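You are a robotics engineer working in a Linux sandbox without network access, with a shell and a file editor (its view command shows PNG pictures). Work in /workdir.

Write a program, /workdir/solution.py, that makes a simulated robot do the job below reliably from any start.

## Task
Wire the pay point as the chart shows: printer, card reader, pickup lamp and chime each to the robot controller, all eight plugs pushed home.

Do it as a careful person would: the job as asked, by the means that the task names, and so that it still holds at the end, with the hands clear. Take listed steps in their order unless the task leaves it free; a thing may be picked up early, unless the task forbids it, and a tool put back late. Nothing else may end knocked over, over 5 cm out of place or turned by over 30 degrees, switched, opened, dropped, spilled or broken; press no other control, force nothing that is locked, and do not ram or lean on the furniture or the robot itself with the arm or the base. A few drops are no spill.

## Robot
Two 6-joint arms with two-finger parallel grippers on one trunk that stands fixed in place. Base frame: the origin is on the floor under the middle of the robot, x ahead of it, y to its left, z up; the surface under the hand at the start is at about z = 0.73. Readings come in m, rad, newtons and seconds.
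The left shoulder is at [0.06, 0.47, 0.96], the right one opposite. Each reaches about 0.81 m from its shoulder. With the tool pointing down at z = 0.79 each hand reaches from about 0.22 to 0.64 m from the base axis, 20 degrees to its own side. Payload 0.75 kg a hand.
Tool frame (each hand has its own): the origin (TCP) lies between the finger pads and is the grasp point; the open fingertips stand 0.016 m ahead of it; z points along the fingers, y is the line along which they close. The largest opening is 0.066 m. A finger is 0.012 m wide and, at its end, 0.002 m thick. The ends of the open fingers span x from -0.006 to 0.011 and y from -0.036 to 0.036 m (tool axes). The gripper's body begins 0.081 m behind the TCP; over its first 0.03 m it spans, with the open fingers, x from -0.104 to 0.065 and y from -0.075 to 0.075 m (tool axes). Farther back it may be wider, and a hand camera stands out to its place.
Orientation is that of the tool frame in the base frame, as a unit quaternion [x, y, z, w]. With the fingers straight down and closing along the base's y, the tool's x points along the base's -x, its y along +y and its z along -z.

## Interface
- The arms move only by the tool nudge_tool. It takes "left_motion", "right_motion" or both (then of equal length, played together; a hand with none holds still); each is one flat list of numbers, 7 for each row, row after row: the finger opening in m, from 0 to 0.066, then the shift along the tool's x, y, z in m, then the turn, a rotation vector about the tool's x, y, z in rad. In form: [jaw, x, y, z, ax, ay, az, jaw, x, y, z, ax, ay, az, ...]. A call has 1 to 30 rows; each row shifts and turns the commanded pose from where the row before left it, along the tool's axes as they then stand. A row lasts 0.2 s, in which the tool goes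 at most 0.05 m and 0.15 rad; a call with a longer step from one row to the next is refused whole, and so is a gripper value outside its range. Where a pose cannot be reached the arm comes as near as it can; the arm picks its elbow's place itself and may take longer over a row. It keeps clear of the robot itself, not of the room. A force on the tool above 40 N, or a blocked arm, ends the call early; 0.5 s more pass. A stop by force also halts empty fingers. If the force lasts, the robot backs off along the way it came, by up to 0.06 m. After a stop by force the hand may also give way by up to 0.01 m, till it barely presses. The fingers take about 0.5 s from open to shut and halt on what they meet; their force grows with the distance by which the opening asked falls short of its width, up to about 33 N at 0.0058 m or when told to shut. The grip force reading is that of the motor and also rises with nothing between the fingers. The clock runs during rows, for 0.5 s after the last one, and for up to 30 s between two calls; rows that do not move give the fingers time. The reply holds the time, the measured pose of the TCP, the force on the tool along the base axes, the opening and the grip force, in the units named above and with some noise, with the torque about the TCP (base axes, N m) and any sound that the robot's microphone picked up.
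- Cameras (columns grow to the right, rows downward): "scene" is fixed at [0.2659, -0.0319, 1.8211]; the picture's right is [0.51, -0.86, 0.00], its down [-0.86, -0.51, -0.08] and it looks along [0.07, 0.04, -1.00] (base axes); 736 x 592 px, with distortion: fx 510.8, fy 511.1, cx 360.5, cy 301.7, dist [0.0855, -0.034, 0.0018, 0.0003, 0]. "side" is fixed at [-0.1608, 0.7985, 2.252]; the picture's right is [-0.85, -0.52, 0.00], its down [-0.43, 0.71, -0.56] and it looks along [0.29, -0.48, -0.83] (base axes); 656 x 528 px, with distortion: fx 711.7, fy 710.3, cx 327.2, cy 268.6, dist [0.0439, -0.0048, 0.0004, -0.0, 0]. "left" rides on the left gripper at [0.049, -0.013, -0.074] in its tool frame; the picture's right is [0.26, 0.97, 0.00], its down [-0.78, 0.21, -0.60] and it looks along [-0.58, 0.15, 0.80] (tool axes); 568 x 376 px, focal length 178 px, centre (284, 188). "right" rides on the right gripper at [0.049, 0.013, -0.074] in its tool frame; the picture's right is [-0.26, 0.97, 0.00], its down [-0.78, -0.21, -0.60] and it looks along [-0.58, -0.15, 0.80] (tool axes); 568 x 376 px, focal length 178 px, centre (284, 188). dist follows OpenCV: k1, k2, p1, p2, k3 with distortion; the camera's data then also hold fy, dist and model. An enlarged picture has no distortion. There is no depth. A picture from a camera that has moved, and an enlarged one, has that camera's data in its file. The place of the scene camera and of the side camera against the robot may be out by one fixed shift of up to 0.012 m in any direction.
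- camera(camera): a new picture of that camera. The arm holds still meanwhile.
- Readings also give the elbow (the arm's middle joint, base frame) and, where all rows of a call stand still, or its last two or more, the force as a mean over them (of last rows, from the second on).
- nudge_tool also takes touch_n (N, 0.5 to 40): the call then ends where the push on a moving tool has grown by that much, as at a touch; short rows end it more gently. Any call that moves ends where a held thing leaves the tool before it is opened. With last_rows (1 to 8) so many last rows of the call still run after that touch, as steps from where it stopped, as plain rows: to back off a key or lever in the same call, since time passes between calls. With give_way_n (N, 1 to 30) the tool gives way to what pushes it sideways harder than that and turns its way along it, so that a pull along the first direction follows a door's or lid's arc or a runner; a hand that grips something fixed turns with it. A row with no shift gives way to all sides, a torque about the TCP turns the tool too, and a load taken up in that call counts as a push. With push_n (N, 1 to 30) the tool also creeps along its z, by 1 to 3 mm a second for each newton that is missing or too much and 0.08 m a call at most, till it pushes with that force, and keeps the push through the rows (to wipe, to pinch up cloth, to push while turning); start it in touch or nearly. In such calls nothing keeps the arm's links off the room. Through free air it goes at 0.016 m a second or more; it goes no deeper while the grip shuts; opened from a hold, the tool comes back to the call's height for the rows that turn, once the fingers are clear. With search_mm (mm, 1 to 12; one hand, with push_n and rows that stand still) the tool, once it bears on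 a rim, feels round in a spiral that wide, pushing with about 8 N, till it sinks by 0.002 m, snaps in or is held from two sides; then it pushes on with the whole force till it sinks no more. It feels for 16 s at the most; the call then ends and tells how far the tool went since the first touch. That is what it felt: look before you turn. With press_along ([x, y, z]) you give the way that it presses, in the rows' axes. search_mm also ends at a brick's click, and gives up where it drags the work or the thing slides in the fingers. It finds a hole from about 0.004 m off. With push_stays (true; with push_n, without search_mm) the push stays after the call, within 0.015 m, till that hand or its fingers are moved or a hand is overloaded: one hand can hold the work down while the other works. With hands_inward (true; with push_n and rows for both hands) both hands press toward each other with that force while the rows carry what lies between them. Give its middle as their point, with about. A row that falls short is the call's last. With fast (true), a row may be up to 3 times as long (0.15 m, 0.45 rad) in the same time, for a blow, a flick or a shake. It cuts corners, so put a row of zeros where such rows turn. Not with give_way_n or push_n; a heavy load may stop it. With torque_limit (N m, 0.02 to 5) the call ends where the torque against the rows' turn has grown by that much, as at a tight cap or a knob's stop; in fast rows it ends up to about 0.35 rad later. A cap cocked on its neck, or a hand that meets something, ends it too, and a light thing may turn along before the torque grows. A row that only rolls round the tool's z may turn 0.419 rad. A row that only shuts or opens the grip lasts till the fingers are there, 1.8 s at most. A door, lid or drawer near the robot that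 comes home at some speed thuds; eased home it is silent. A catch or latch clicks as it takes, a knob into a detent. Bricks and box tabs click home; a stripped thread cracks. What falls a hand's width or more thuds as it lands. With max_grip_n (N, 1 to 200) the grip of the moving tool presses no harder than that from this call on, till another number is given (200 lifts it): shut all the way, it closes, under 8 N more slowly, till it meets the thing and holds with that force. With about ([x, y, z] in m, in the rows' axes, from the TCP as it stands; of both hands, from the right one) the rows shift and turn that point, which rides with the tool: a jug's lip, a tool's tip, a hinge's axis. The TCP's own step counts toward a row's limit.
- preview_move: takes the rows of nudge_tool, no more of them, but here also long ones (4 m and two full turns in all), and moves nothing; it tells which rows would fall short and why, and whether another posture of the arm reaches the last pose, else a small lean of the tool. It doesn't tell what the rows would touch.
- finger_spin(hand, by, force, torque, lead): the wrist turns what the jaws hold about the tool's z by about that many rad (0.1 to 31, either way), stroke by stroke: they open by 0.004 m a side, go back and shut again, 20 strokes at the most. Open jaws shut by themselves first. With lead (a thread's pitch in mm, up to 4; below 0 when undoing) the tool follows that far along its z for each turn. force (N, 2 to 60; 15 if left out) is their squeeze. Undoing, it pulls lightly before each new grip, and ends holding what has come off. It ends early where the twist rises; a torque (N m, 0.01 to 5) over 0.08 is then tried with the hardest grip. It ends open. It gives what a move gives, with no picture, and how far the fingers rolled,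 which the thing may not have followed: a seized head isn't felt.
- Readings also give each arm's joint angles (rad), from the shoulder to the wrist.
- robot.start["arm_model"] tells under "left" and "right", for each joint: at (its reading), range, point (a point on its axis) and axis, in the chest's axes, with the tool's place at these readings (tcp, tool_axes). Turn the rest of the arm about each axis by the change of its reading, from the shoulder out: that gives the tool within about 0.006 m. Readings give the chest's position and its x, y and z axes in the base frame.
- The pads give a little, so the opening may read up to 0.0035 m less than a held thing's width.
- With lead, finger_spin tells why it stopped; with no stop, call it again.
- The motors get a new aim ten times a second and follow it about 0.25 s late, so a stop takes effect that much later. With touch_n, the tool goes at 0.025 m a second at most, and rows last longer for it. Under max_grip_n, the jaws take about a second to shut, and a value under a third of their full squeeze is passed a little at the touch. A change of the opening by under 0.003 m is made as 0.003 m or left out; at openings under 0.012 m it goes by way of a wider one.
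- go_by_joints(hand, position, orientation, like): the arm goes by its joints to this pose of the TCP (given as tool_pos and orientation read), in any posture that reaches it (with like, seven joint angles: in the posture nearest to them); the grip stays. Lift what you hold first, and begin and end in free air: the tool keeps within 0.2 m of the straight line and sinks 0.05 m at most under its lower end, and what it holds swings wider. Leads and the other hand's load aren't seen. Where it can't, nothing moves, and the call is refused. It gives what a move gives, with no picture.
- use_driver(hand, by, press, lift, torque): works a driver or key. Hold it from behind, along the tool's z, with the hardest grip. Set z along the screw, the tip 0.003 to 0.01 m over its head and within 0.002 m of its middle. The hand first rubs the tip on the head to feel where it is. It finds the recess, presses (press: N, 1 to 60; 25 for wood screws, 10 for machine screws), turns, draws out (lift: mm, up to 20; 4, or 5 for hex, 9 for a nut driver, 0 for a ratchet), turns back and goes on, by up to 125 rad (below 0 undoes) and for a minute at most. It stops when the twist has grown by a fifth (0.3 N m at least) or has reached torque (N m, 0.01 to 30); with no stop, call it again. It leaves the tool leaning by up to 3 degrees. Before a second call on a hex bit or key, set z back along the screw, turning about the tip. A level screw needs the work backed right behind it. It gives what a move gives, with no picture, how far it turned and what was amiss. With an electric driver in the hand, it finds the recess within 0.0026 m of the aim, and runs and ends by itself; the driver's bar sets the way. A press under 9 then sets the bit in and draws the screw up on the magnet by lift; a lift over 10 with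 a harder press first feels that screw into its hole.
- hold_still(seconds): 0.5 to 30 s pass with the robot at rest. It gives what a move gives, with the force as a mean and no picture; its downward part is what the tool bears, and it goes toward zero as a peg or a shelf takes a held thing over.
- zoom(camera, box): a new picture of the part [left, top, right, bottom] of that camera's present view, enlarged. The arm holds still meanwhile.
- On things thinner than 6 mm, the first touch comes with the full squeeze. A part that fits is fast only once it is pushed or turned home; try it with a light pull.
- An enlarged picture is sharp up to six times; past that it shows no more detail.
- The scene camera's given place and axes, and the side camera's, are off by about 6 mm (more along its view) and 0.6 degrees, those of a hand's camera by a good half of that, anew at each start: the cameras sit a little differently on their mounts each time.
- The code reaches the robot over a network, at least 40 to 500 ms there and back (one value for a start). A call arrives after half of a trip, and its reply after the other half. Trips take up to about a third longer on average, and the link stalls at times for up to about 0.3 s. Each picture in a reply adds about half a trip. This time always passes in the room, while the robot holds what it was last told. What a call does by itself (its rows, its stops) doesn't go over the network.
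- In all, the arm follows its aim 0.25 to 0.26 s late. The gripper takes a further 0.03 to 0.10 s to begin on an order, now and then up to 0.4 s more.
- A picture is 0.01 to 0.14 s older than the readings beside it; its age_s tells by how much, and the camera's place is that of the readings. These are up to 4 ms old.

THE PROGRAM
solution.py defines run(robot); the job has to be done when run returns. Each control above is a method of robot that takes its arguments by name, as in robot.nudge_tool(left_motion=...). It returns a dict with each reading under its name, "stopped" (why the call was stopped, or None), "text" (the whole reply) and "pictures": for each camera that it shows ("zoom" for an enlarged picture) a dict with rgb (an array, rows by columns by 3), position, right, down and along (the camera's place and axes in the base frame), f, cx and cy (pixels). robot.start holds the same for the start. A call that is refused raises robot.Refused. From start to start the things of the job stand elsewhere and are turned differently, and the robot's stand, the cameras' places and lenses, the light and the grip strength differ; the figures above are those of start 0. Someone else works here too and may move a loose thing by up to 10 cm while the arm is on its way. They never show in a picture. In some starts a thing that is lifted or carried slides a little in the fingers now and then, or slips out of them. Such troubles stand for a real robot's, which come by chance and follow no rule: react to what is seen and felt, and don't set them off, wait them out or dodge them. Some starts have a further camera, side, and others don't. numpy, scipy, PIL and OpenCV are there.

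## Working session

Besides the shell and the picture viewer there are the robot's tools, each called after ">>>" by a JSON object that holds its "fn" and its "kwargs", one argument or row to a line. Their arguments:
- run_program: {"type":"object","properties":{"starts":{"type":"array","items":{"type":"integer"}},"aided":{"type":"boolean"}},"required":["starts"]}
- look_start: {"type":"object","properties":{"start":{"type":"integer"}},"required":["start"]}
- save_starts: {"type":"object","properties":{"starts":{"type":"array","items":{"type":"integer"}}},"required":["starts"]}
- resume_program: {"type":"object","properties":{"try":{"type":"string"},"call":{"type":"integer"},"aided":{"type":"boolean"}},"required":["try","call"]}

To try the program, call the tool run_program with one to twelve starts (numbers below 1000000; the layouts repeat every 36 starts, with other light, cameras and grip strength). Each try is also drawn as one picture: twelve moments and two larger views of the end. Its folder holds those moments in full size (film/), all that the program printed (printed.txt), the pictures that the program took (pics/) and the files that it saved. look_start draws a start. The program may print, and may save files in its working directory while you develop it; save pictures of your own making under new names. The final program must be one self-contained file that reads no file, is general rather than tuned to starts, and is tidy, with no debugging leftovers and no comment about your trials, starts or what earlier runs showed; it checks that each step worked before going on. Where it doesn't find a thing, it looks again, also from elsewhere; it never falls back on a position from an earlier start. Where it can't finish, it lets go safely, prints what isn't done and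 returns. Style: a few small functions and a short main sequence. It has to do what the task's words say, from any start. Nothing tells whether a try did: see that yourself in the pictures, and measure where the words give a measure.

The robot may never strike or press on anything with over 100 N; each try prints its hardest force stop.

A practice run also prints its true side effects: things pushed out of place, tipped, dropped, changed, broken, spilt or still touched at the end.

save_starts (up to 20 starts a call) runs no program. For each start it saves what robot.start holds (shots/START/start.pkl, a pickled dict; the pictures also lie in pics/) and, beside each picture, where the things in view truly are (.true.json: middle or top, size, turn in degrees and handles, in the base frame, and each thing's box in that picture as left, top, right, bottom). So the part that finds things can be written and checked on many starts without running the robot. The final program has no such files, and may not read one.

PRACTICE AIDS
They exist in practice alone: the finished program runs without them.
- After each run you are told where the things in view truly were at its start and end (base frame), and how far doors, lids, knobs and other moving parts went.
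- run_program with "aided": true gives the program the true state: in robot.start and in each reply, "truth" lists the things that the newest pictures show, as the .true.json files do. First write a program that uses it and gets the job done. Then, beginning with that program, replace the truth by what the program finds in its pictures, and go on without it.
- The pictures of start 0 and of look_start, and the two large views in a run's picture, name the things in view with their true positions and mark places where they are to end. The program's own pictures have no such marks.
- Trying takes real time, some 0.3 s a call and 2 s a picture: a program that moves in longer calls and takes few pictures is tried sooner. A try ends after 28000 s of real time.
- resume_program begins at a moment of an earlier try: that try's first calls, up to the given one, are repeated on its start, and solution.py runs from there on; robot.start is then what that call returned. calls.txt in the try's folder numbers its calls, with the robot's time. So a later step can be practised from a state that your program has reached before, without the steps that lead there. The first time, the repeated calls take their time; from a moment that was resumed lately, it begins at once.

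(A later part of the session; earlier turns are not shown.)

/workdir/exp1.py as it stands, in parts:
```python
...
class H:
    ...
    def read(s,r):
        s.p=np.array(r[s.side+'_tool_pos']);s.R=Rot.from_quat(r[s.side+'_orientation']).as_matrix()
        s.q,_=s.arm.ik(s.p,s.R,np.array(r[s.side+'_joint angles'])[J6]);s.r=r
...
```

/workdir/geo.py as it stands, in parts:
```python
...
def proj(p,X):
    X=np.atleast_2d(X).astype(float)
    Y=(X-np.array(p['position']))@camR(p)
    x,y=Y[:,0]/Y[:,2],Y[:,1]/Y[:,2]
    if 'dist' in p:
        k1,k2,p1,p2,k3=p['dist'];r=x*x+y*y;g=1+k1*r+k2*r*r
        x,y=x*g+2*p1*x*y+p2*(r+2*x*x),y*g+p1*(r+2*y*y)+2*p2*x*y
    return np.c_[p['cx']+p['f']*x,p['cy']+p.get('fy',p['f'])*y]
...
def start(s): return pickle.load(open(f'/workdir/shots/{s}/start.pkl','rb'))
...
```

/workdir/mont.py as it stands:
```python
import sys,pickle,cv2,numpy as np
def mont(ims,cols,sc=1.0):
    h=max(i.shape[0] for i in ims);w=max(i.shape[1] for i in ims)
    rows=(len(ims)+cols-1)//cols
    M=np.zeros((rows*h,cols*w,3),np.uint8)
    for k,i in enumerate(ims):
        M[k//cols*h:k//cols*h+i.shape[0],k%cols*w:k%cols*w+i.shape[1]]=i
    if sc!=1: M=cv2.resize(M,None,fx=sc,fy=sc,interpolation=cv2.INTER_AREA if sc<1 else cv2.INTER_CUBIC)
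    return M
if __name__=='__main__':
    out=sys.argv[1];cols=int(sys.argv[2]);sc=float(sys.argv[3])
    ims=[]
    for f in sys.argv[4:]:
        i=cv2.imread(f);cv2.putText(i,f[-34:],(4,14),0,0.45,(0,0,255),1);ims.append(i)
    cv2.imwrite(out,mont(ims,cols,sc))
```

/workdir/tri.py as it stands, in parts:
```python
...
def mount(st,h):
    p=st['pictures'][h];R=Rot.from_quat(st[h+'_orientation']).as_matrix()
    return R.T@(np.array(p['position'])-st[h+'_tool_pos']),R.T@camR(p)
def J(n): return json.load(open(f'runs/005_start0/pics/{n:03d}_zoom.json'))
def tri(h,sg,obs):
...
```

View /workdir/v/a.png

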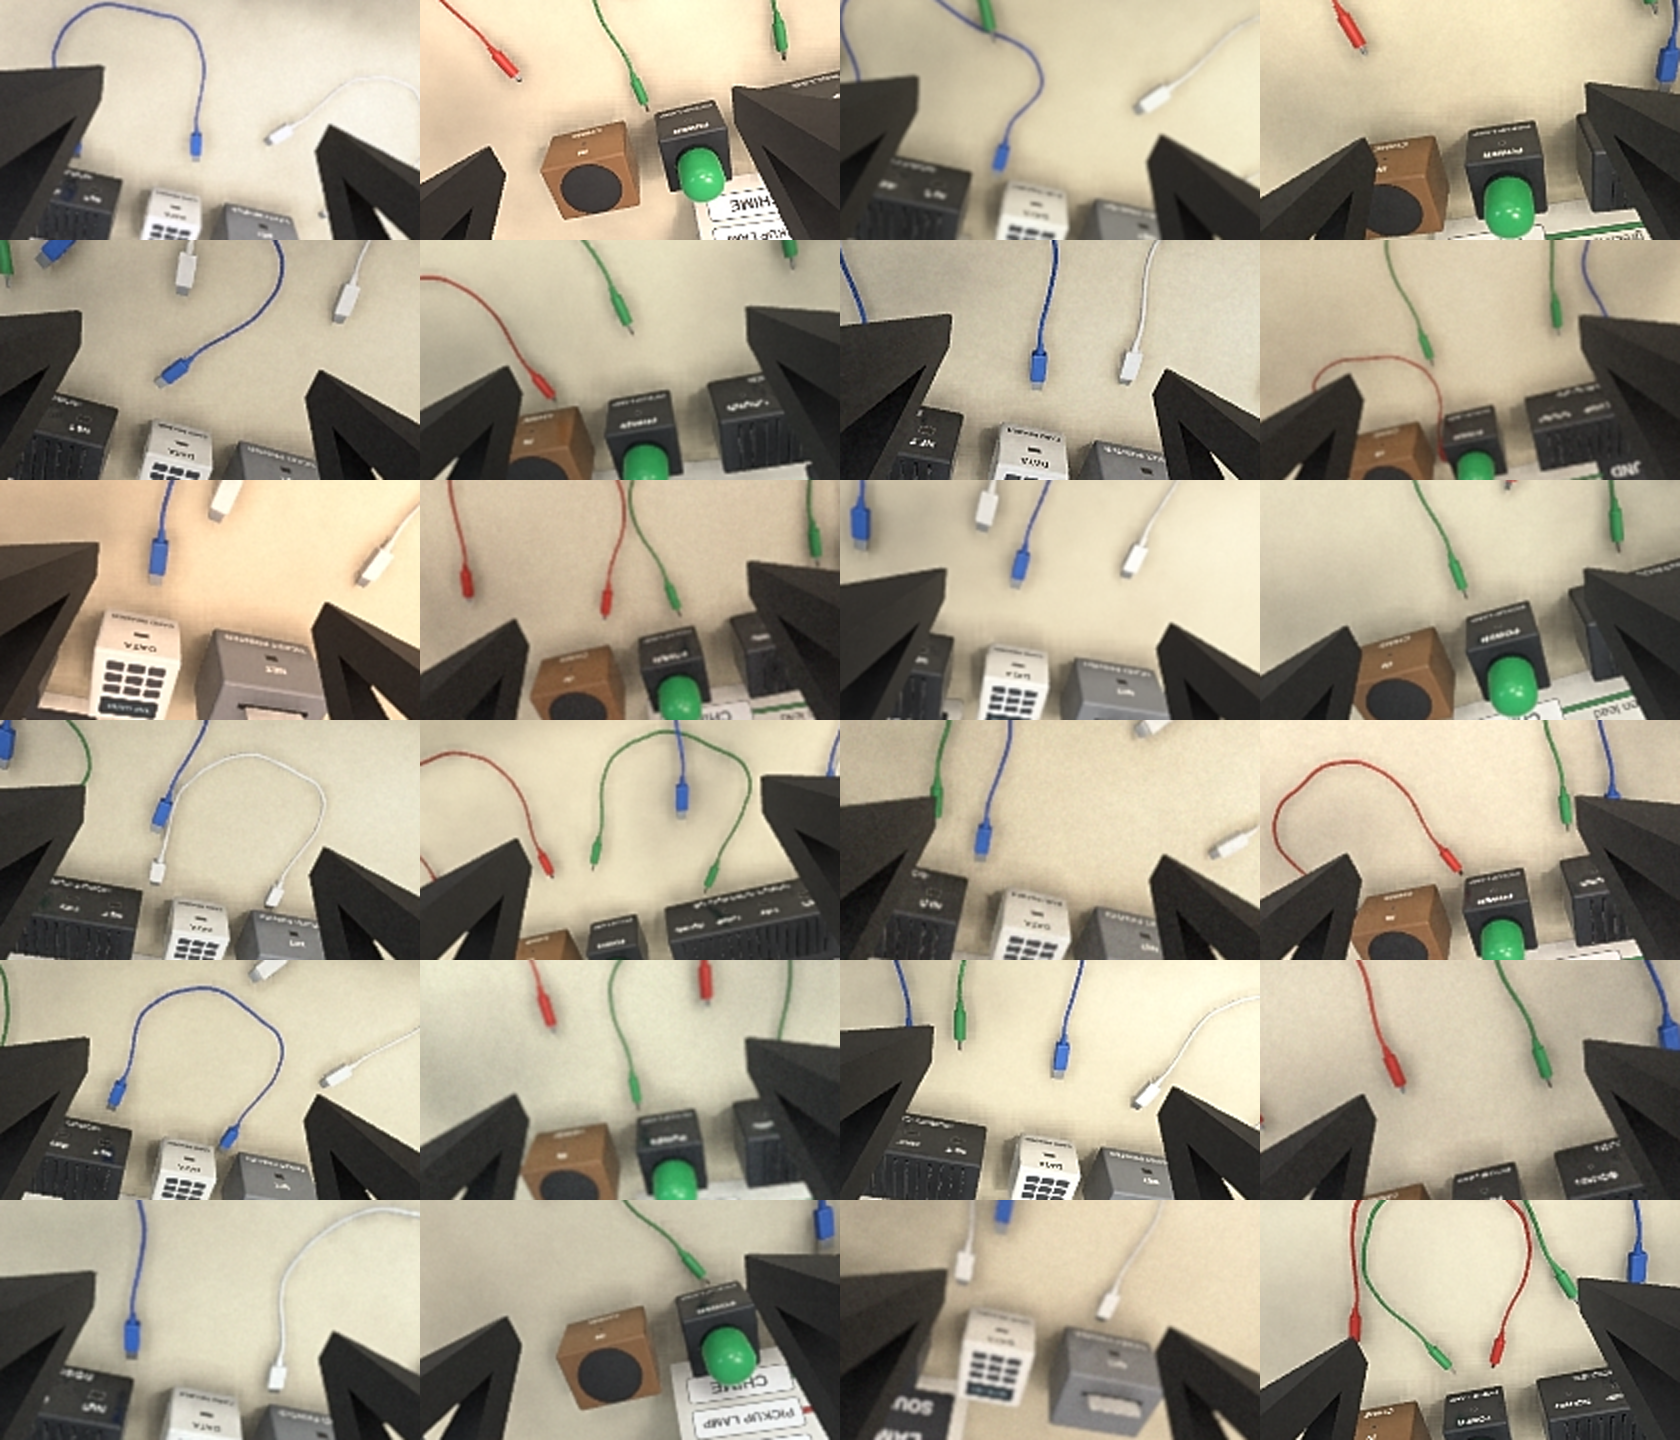

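```bash
mkdir -p /workdir/src && cd /workdir/src && cat > a_geometry.py <<'E'
"""Wires the pay point: each lead joins one device to the robot controller.

All places are in the row's frame: its origin is on the table under the middle of the
controller's face, x runs into the faces, y to the left and z up.
"""
import cv2
import numpy as np
from numpy.linalg import inv, norm
from PIL import Image, ImageDraw, ImageFont
from scipy.optimize import least_squares
from scipy.spatial.transform import Rotation

MM = 0.001
X, Y, Z = np.eye(3)


class Trouble(Exception):
    """A step did not work."""


# ---------------------------------------------------------------- geometry

def frame(shift=(0, 0, 0), turn=(0, 0, 0)):
    pose = np.eye(4)
    pose[:3, :3], pose[:3, 3] = cv2.Rodrigues(np.array(turn, float))[0], shift
    return pose


def offset(six):
    return frame(six[:3], six[3:])


def step(a, b):
    """Shift and turn that lead from pose a to pose b, in a's axes."""
    rel = inv(a) @ b
    return np.r_[rel[:3, 3], Rotation.from_matrix(rel[:3, :3]).as_rotvec()]


def carry(pose, points):
    return np.asarray(points) @ pose[:3, :3].T + pose[:3, 3]


def estimate(errors, mean, cov):
    """Updates a Gaussian belief by errors that are given in standard deviations, some of them wild."""
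    root = np.linalg.cholesky(cov)

    def residuals(u):
        e = errors(mean + root @ u)
        return np.r_[np.sign(e) * np.sqrt(4 * np.log1p(e * e / 4)), u]

    fit = least_squares(residuals, np.zeros(len(mean)), xtol=1e-4, ftol=1e-4, max_nfev=30)
    return mean + root @ fit.x, root @ inv(fit.jac.T @ fit.jac) @ root.T


class View:
    """A picture with the pose of its camera."""

    def __init__(self, picture):
        self.rgb = picture["rgb"].astype(np.float32)
        self.grey = self.rgb.mean(2)
        axes = Rotation.from_matrix(np.transpose([picture[k] for k in ("right", "down", "along")]))
        self.pose = frame(picture["position"], axes.as_rotvec())
        self.lens = np.array([[picture["f"], 0, picture["cx"]], [0, picture["f"], picture["cy"]], [0, 0, 1.0]])

    def project(self, points, pose=None):
        rays = carry(inv(self.pose if pose is None else pose), points) @ self.lens.T
        return rays[..., :2] / np.maximum(rays[..., 2:], 1e-6)

    def sees(self, points):
        pixels = self.project(points)
        return ((pixels > 0) & (pixels < np.subtract(self.grey.shape[::-1], 1))).all(-1)

    def flatten(self, image, corner, across, down, size, border=cv2.BORDER_CONSTANT):
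        """The image as it lies on a plane, with the given steps from pixel to pixel."""
        warp = self.lens @ self.pose[:3, :3].T @ np.c_[across, down, corner - self.pose[:3, 3]]
        return cv2.warpPerspective(image, warp, size, flags=cv2.INTER_LINEAR | cv2.WARP_INVERSE_MAP, borderMode=border)


def sample(image, pixels):
    pixels = pixels.astype(np.float32)
    return cv2.remap(image, pixels[..., 0], pixels[..., 1], cv2.INTER_LINEAR, borderMode=cv2.BORDER_REPLICATE)


def outline(view, corners, pose, count):
    """Points along the silhouette of a convex solid, and their outward directions in the picture."""
    pixels = view.project(carry(pose, corners))
    hull = cv2.convexHull(pixels.astype(np.float32), returnPoints=False)[:, 0]
    hull = np.r_[hull, hull[0]]
    sides = np.diff(pixels[hull], axis=0)
    run = np.r_[0, np.cumsum(norm(sides, axis=1))]
    at = (np.arange(count) + 0.5) / count * run[-1]
    along = sides[np.searchsorted(run, at) - 1]
    points = np.transpose([np.interp(at, run, c) for c in corners[hull].T])
    return points, np.c_[along[:, 1], -along[:, 0]] / norm(along, axis=1)[:, None]
E
cd /workdir && cat > fing.py <<'E'
import sys,json,pickle
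exec(open('src/a_geometry.py').read())
from geo import start
from mont import mont
np.set_printoptions(precision=2,suppress=True,linewidth=200)
def finger(s,sg,jaw):
    xa,xb,t,ka,kb,kt=s;L=14
    P=np.array([[xa,0,16],[xa,t,16],[xb,0,16],[xa+ka*L,0,16-L],[xa+ka*L,t+kt*L,16-L],[xb-kb*L,0,16-L]])*MM
    P[:,1]=sg*(P[:,1]+jaw/2);return P
def edges(v,P,N,reach):
    uv=v.project(P);s=np.arange(-reach,reach+.1,0.5)
    pr=sample(cv2.GaussianBlur(v.grey,(0,0),1),uv[:,None]+N[:,None]*s[:,None])
    g=np.gradient(pr,axis=1)*(pr<170)
    k=np.clip(g.argmax(1),1,len(s)-2);i=np.arange(len(k));a,b,c=g[i,k-1],g[i,k],g[i,k+1]
    d=s[k]+0.25*(a-c)/np.minimum(a-2*b+c,-1e-6)
    return uv+N*d[:,None],(b>6)&(b>=a)&(b>=c)&v.sees(P)
sets=[]
for st,run,h,ns in((0,'005_start0','left',(4,8)),(0,'005_start0','right',(17,20)),(20,'005_start20','left',(4,8)),(20,'005_start20','right',(16,19))):
    S=start(st);T=frame(S[h+'_tool_pos'],Rotation.from_quat(S[h+'_orientation']).as_rotvec());M=inv(T)@View(S['pictures'][h]).pose
    vs=[]
    for n,jaw in zip(ns,(.066,.03)):
        p=json.load(open(f'runs/{run}/pics/{n:03d}_zoom.json'));p['rgb']=cv2.imread(f'runs/{run}/pics/{n:03d}_zoom.png')[...,::-1]
        v=View(p);v.pose=M;vs.append((v,jaw))
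    sets.append((M,vs))
x=np.r_[7.5,-2.5,1,.2,.2,.45,[-2,-2,-4],[0,3,6],np.zeros(6)]
for reach in(50,30,20,10,5,3,3):
    obs=[]
    for k,(M,vs) in enumerate(sets):
        for v,jaw in vs:
            v.pose=frame(x[6+3*k:9+3*k]*MM)@M
            for sg in(-1,1):
                C=finger(x[:6],sg,jaw);P,N=outline(v,C,np.eye(4),80);uv,ok=edges(v,P,N,reach);ok&=P[:,2]>0.003
                # barycentric tie to the shape
                W=[]
                for p in P[ok]:
                    best=min(((norm(C[a]+(C[b]-C[a])*(t:=np.clip((p-C[a])@(C[b]-C[a])/norm(C[b]-C[a])**2,0,1))-p),a,b,t) for a in range(6) for b in range(a)))
                    w=np.zeros(6);w[best[1]]=1-best[3];w[best[2]]=best[3];W.append(w)
                if W: obs.append((k,M,v,jaw,sg,np.array(W),uv[ok],N[ok]))
    def f(x): return np.concatenate([((v.project(W@finger(x[:6],sg,jaw),frame(x[6+3*k:9+3*k]*MM)@M)-uv)*N).sum(1) for k,M,v,jaw,sg,W,uv,N in obs])
    x,_=estimate(lambda x:f(x)/(reach/6),x,np.diag(np.r_[.001,[.3,.3],[.03]*3,[3]*12]**2));print(reach,x,np.median(abs(f(x))),len(f(x)))
ims=[]
for k,(M,vs) in enumerate(sets):
    for v,jaw in vs:
        i=v.rgb[...,::-1].astype(np.uint8).copy()
        for sg in(-1,1):
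            P,N=outline(v,finger(x[:6],sg,jaw),np.eye(4),80)
            for u in v.project(P): cv2.circle(i,(int(round(u[0])),int(round(u[1]))),1,(0,0,255),-1)
        ims.append(i)
cv2.imwrite('v/a.png',mont(ims,3))
E
python3 fing.py
```

```text
50 [ 7.5  -2.49  1.11  0.2   0.2   0.45 -2.21 -1.95 -4.38  0.44  3.17  5.95 -3.03  3.51  8.45  2.94  1.18 -2.87] 0.7584119338138715 638
30 [ 7.5  -2.49  1.33  0.2   0.18  0.46 -2.11 -1.97 -4.51  0.53  3.21  5.92 -3.15  3.58  8.78  3.04  1.2  -3.06] 0.6414836882662495 654
20 [ 7.5  -2.53  1.51  0.19  0.17  0.48 -2.07 -1.98 -4.55  0.59  3.22  5.9  -3.11  3.58  8.77  3.11  1.23 -3.12] 0.6214499944085137 654
10 [ 7.5  -2.54  1.61  0.18  0.16  0.49 -2.02 -2.01 -4.6   0.64  3.23  5.88 -3.07  3.55  8.74  3.16  1.26 -3.17] 0.5965941497934675 650
5 [ 7.5  -2.57  1.54  0.18  0.15  0.49 -1.96 -2.08 -4.72  0.62  3.24  5.87 -3.09  3.53  8.73  3.22  1.31 -3.25] 0.5085765654668674 641
3 [ 7.5  -2.57  1.53  0.19  0.15  0.47 -1.86 -2.15 -4.88  0.6   3.23  5.87 -3.09  3.54  8.73  3.32  1.37 -3.38] 0.364416087399027 614
3 [ 7.5  -2.57  1.52  0.19  0.16  0.46 -1.81 -2.19 -4.95  0.58  3.24  5.87 -3.09  3.54  8.73  3.36  1.4  -3.43] 0.32471443123970084 580
```

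View /workdir/v/a.png

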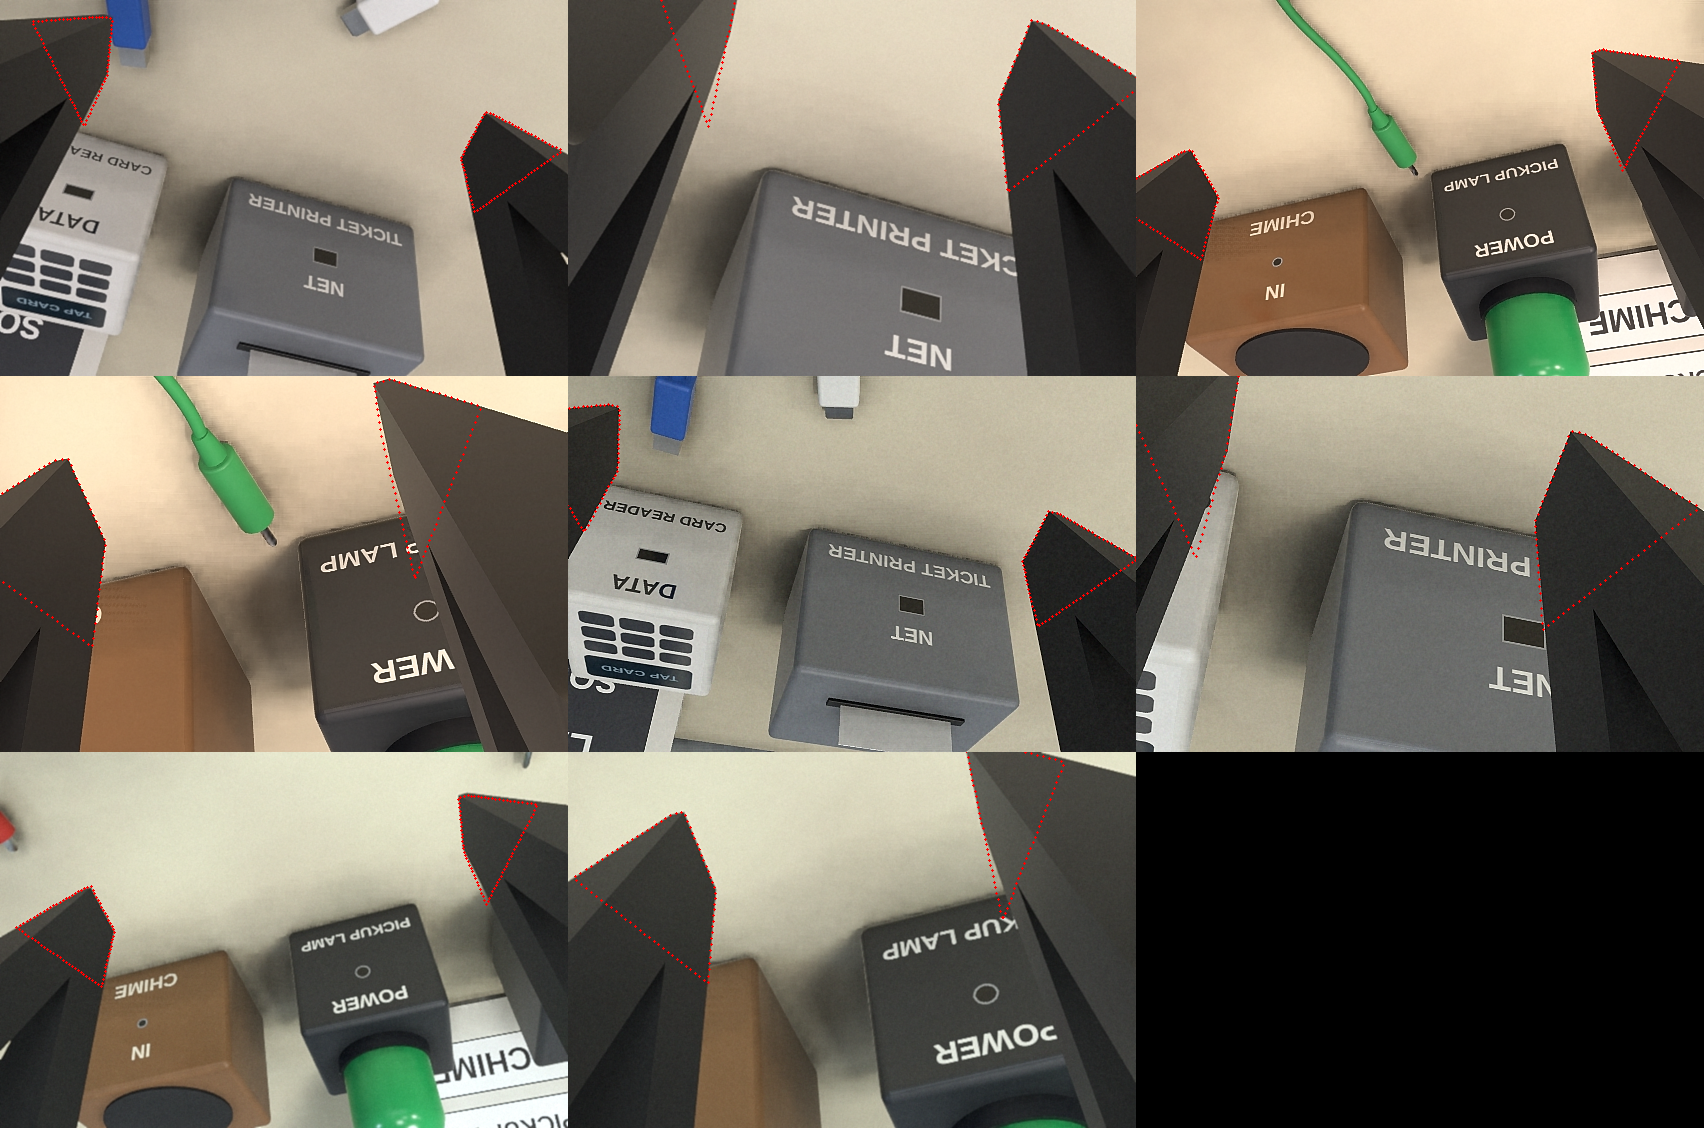

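```bash
cd /workdir && python3 - <<'E'
import json
for s in (0,3):
    for t in json.load(open(f'shots/{s}/pics/000_scene.true.json')): print(t)
E
cat > src/b_lettering.py <<'E'


# ---------------------------------------------------------------- the devices' faces

# Text, its middle (y, z) and letter height in mm, and its ink: light (1) or dark (-1).
LABELS = [("TICKET PRINTER", 324.05, 11.65, 7.83, 1), ("NET", 323.7, 56.4, 7.82, 1),
          ("CARD READER", 191.3, 11.65, 5.76, -1), ("DATA", 191.2, 56.35, 7.85, -1),
          ("ROBOT CONTROLLER", 0, 11.7, 8.54, 1), ("NET", 78.45, 56.45, 7.82, 1), ("PAY", 26.1, 56.3, 7.82, 1),
          ("LAMP", -26.2, 56.45, 7.82, 1), ("SOUND", -78.1, 56.45, 7.54, 1),
          ("PICKUP LAMP", -191.2, 11.65, 6.22, 1), ("POWER", -191.3, 56.35, 7.13, 1),
          ("CHIME", -317.15, 11.65, 8.56, 1), ("IN", -317.15, 56.4, 7.85, 1)]
# Advance, left edge and right edge of the letters, and kerning, where a capital is 1409 high.
TYPE = dict(A=(1479, 51, 1425), B=(1479, 137, 1386), C=(1479, 84, 1423), D=(1479, 137, 1393), E=(1366, 137, 1286),
            H=(1479, 137, 1341), I=(569, 137, 432), K=(1479, 137, 1460), L=(1251, 137, 1188), M=(1706, 137, 1569),
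            N=(1479, 137, 1341), O=(1593, 84, 1507), P=(1366, 137, 1296), R=(1479, 137, 1437), S=(1366, 59, 1286),
            T=(1251, 23, 1229), U=(1479, 123, 1353), W=(1933, 2, 1931), Y=(1366, 35, 1333))
KERNING = dict(AT=-152, TA=-152, PA=-152, AY=-188)
# Place along the row, width and height (0 if round) in mm, and how light the rim and the inside look.
SOCKETS = {"printer NET": (323.8, 13.2, 9.6, 1, -0.6), "reader DATA": (191.2, 13.4, 5.8, 0, -1),
           "controller NET": (78.6, 13.2, 9.6, 1, 0), "controller PAY": (26.2, 13.6, 6.1, 1, 0),
           "controller LAMP": (-26.2, 7.1, 0, 1, 0), "controller SOUND": (-78.6, 5.1, 0, 1, 0),
           "lamp POWER": (-191.3, 7.1, 0, 1, 0), "chime IN": (-317.2, 5.1, 0, 1, -0.6)}
SOCKET_HEIGHT = 38


def set_type(text, middle, height):
    """Each letter of a label with its middle and width."""
    pen, spans = 0, []
    for i, letter in enumerate(text):
        advance, left, right = TYPE.get(letter, (569, 0, 0))
        if right:
            spans.append((letter, pen + left, pen + right))
        pen += advance + KERNING.get(text[i:i + 2], 0)
    scale, centre = height / 1409, (spans[0][1] + spans[-1][2]) / 2
    return [(letter, middle - ((a + b) / 2 - centre) * scale, (b - a) * scale) for letter, a, b in spans]


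def glyph(letter):
    sheet = Image.new("L", (400, 400))
    ImageDraw.Draw(sheet).text((60, 60), letter, 255, ImageFont.load_default(200), stroke_width=5, stroke_fill=255)
    return cv2.GaussianBlur(np.pad(np.asarray(sheet.crop(sheet.getbbox()), np.float32) / 255, 8), (0, 0), 1.5)


class Faces:
    """A drawing of the lettering and the sockets, by which a camera finds its place."""
    GRAIN, LEFT, TOP = 0.2, 400, 75

    def __init__(self):
        y, z = np.meshgrid(self.LEFT - np.arange(4000) * self.GRAIN, self.TOP - np.arange(400) * self.GRAIN)
        self.drawing, self.marks, self.words = np.zeros(y.shape, np.float32), [], []
        for text, middle, level, height, ink in LABELS:
            letters = set_type(text, middle, height)
            for letter, at, width in letters:
                self.draw(glyph(letter) * ink, at, level, width, height * (1.03 if letter in "COS" else 1))
                self.marks.append((at, level, width + 1.6, height + 2.4))
            for part in np.array_split(np.array([l[1:] for l in letters]), max(1, round(len(letters) / 4))):
                left, right = part[0] @ [1, 0.5], part[-1] @ [1, -0.5]
                self.words.append(((left + right) / 2, level, left - right + 3, height + 5))
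        for at, width, height, rim, inside in SOCKETS.values():
            dy, dz = abs(y - at), abs(z - SOCKET_HEIGHT)
            out = np.maximum(dy - width / 2, dz - height / 2) if height else np.hypot(dy, dz) - width / 2
            self.drawing += rim * np.clip((0.45 - abs(out)) / self.GRAIN, 0, 1)
            self.drawing += inside * np.clip((0.1 - 0.3 * rim - out) / self.GRAIN, 0, 1)
            self.marks.append((at, SOCKET_HEIGHT, width + 3, (height or width) + 3))

    def draw(self, shape, y, z, width, height):
        size = np.array(shape.shape[::-1])
        scale = np.array([width, height]) / self.GRAIN / (size - 16)
        corner = np.array([self.LEFT - y, self.TOP - z]) / self.GRAIN - scale * (size - 1) / 2
        self.drawing += cv2.warpAffine(shape, np.c_[np.diag(scale), corner], self.drawing.shape[::-1])

    def likeness(self, view, mark, reach, grain):
        """How like a mark the picture is at each shift within reach (mm) of its expected place."""
        y, z, width, height = mark
        centre = np.array([0, y, z]) * MM
        half, room = (np.array([width, height]) / 2 / grain).astype(int), (np.array(reach) / grain).astype(int) + 1
        detail = norm(view.project(centre + [Y * MM, Z * MM]) - view.project(centre), axis=1)
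        blur = np.clip(np.hypot(0.7 / (detail + 1e-6), grain / 2), 0, 2) / self.GRAIN
        size = (2 * half * grain / self.GRAIN).astype(int) + 25
        patch = cv2.getRectSubPix(self.drawing, size, ((self.LEFT - y) / self.GRAIN, (self.TOP - z) / self.GRAIN))
        patch, scale = cv2.GaussianBlur(patch, (0, 0), blur[0], sigmaY=blur[1]), grain / self.GRAIN
        patch = cv2.warpAffine(patch, np.c_[np.eye(2) * scale, (size - 1) / 2 - scale * half], 2 * half + 1,
                               flags=cv2.INTER_LINEAR | cv2.WARP_INVERSE_MAP)
        seen = view.flatten(view.grey, centre + np.r_[0, half + room] * grain * MM, -Y * grain * MM, -Z * grain * MM,
                            2 * (half + room) + 1)
        grit = np.random.default_rng(0).normal(0, 1.5, seen.shape).astype(np.float32)
        return cv2.matchTemplate(seen + grit * (grain > 0.5), patch, cv2.TM_CCOEFF_NORMED)

    def search(self, view, reach):
        """The best common shift of all words: its score, and the words that agree with their pixels."""
        words = [w for w in self.words if abs(w[0] * MM - view.pose[1, 3]) < 0.45]
        maps = [self.likeness(view, word, reach, 0.8) for word in words]
        votes = sum(cv2.dilate(np.maximum(m - 0.5, 0) ** 2, np.ones((13, 13))) for m in maps)
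        _, score, _, best = cv2.minMaxLoc(cv2.blur(votes, (7, 7)))
        corner, found = np.maximum(np.array(best) - 10, 0), []
        for (y, z, _, _), like in zip(words, maps):
            _, value, _, at = cv2.minMaxLoc(like[corner[1]:corner[1] + 21, corner[0]:corner[0] + 21])
            shift = (corner + at - np.array(like.shape[::-1]) // 2) * 0.8
            if value > 0.6:
                found.append([0, y * MM, z * MM, *view.project(np.r_[0, [y, z] - shift] * MM)])
        return score, np.array(found)

    def match(self, view, reach):
        """The letters and sockets that show near their expected places, with their pixels."""
        grain, found = max(0.2, reach / 8), []
        for y, z, width, height in self.marks:
            if view.sees(np.array([[0, y + a * width, z + b * height] for a in (-.5, .5) for b in (-.5, .5)]) * MM).all():
                value, shift = peak(self.likeness(view, (y, z, width, height), (reach, reach), grain))
                if value > 0.7:
                    found.append([0, y * MM, z * MM, *view.project(np.r_[0, [y, z] - shift * grain] * MM)])
        return np.array(found)


def summit(a, b, c):
    """Where a parabola through three even samples tops out, from the middle one."""
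    return 0.5 * (a - c) / np.minimum(a - 2 * b + c, -1e-9)


def peak(like):
    """A map's highest value and its place from the map's middle."""
    _, value, _, (i, j) = cv2.minMaxLoc(like)
    if not (0 < i < like.shape[1] - 1 and 0 < j < like.shape[0] - 1):
        return 0, np.zeros(2)
    place = [i + summit(*like[j, i - 1:i + 2]), j + summit(*like[j - 1:j + 2, i])]
    return value, place - np.array(like.shape[::-1]) // 2
E
```

```text
time_s
things
time_s
things
```

```bash
cd /workdir && python3 - <<'E'
import json
for s in (0,):
    for t in json.load(open(f'shots/{s}/pics/000_scene.true.json'))['things']: print(t)
import collections
z=collections.defaultdict(set)
for s in range(36):
    for t in json.load(open(f'shots/{s}/pics/000_scene.true.json'))['things']:
        if 'plug' in t['name']: z[t['name']].add((round(t['centre'][2],3),tuple(t['size'])))
print(z)
E
```

```text
{'name': 'blue lead', 'centre': [0.364, 0.039, 0.733], 'corners': [[0.313, 0.099, 0.732], [0.353, -0.037, 0.732], [0.47, -0.019, 0.737], [0.43, 0.14, 0.737]], 'top_z': 0.737, 'box': [315, 230, 405, 311]}
{'name': 'blue plug', 'centre': [0.494, -0.013, 0.737], 'size': [0.015, 0.014, 0.053], 'yaw': -76.0, 'tilt': 90, 'foot_top_z': [0.73, 0.744], 'box': [402, 229, 414, 254]}
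{'name': 'blue plug', 'centre': [0.454, 0.146, 0.737], 'size': [0.015, 0.014, 0.053], 'yaw': -76.0, 'tilt': 90, 'foot_top_z': [0.73, 0.744], 'box': [328, 206, 340, 231]}
{'name': 'white lead', 'centre': [0.367, 0.383, 0.733], 'corners': [[0.301, 0.345, 0.732], [0.388, 0.264, 0.736], [0.487, 0.395, 0.736], [0.38, 0.46, 0.732]], 'top_z': 0.736, 'box': [187, 145, 270, 231]}
{'name': 'white plug', 'centre': [0.406, 0.251, 0.736], 'size': [0.017, 0.012, 0.049], 'yaw': -127.0, 'tilt': 90, 'foot_top_z': [0.73, 0.742], 'box': [269, 208, 281, 219]}
{'name': 'white plug', 'centre': [0.505, 0.381, 0.736], 'size': [0.017, 0.012, 0.049], 'yaw': -127.0, 'tilt': 90, 'foot_top_z': [0.73, 0.742], 'box': [241, 136, 264, 149]}
{'name': 'red lead', 'centre': [0.303, -0.393, 0.733], 'corners': [[0.246, -0.34, 0.732], [0.301, -0.473, 0.732], [0.416, -0.437, 0.736], [0.356, -0.284, 0.736]], 'top_z': 0.736, 'box': [477, 365, 569, 444]}
{'name': 'red plug', 'centre': [0.378, -0.276, 0.736], 'size': [0.013, 0.013, 0.05], 'yaw': -69.0, 'tilt': 90, 'foot_top_z': [0.73, 0.743], 'box': [485, 341, 493, 366]}
{'name': 'red plug', 'centre': [0.437, -0.428, 0.736], 'size': [0.013, 0.013, 0.05], 'yaw': -69.0, 'tilt': 90, 'foot_top_z': [0.73, 0.743], 'box': [565, 370, 571, 379]}
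{'name': 'green lead', 'centre': [0.384, -0.224, 0.733], 'corners': [[0.341, -0.156, 0.732], [0.365, -0.298, 0.732], [0.484, -0.292, 0.736], [0.46, -0.129, 0.736]], 'top_z': 0.736, 'box': [426, 284, 522, 369]}
{'name': 'green plug', 'centre': [0.485, -0.126, 0.736], 'size': [0.012, 0.012, 0.054], 'yaw': -82.0, 'tilt': 90, 'foot_top_z': [0.73, 0.742], 'box': [446, 261, 457, 284]}
{'name': 'green plug', 'centre': [0.509, -0.288, 0.736], 'size': [0.012, 0.012, 0.054], 'yaw': -82.0, 'tilt': 90, 'foot_top_z': [0.73, 0.742], 'box': [520, 290, 530, 315]}
defaultdict(<class 'set'>, {'blue plug': {(0.737, (0.015, 0.014, 0.053))}, 'white plug': {(0.737, (0.017, 0.012, 0.049)), (0.736, (0.017, 0.012, 0.049))}, 'red plug': {(0.736, (0.013, 0.013, 0.05)), (0.737, (0.013, 0.013, 0.05))}, 'green plug': {(0.736, (0.012, 0.012, 0.054))}})
```

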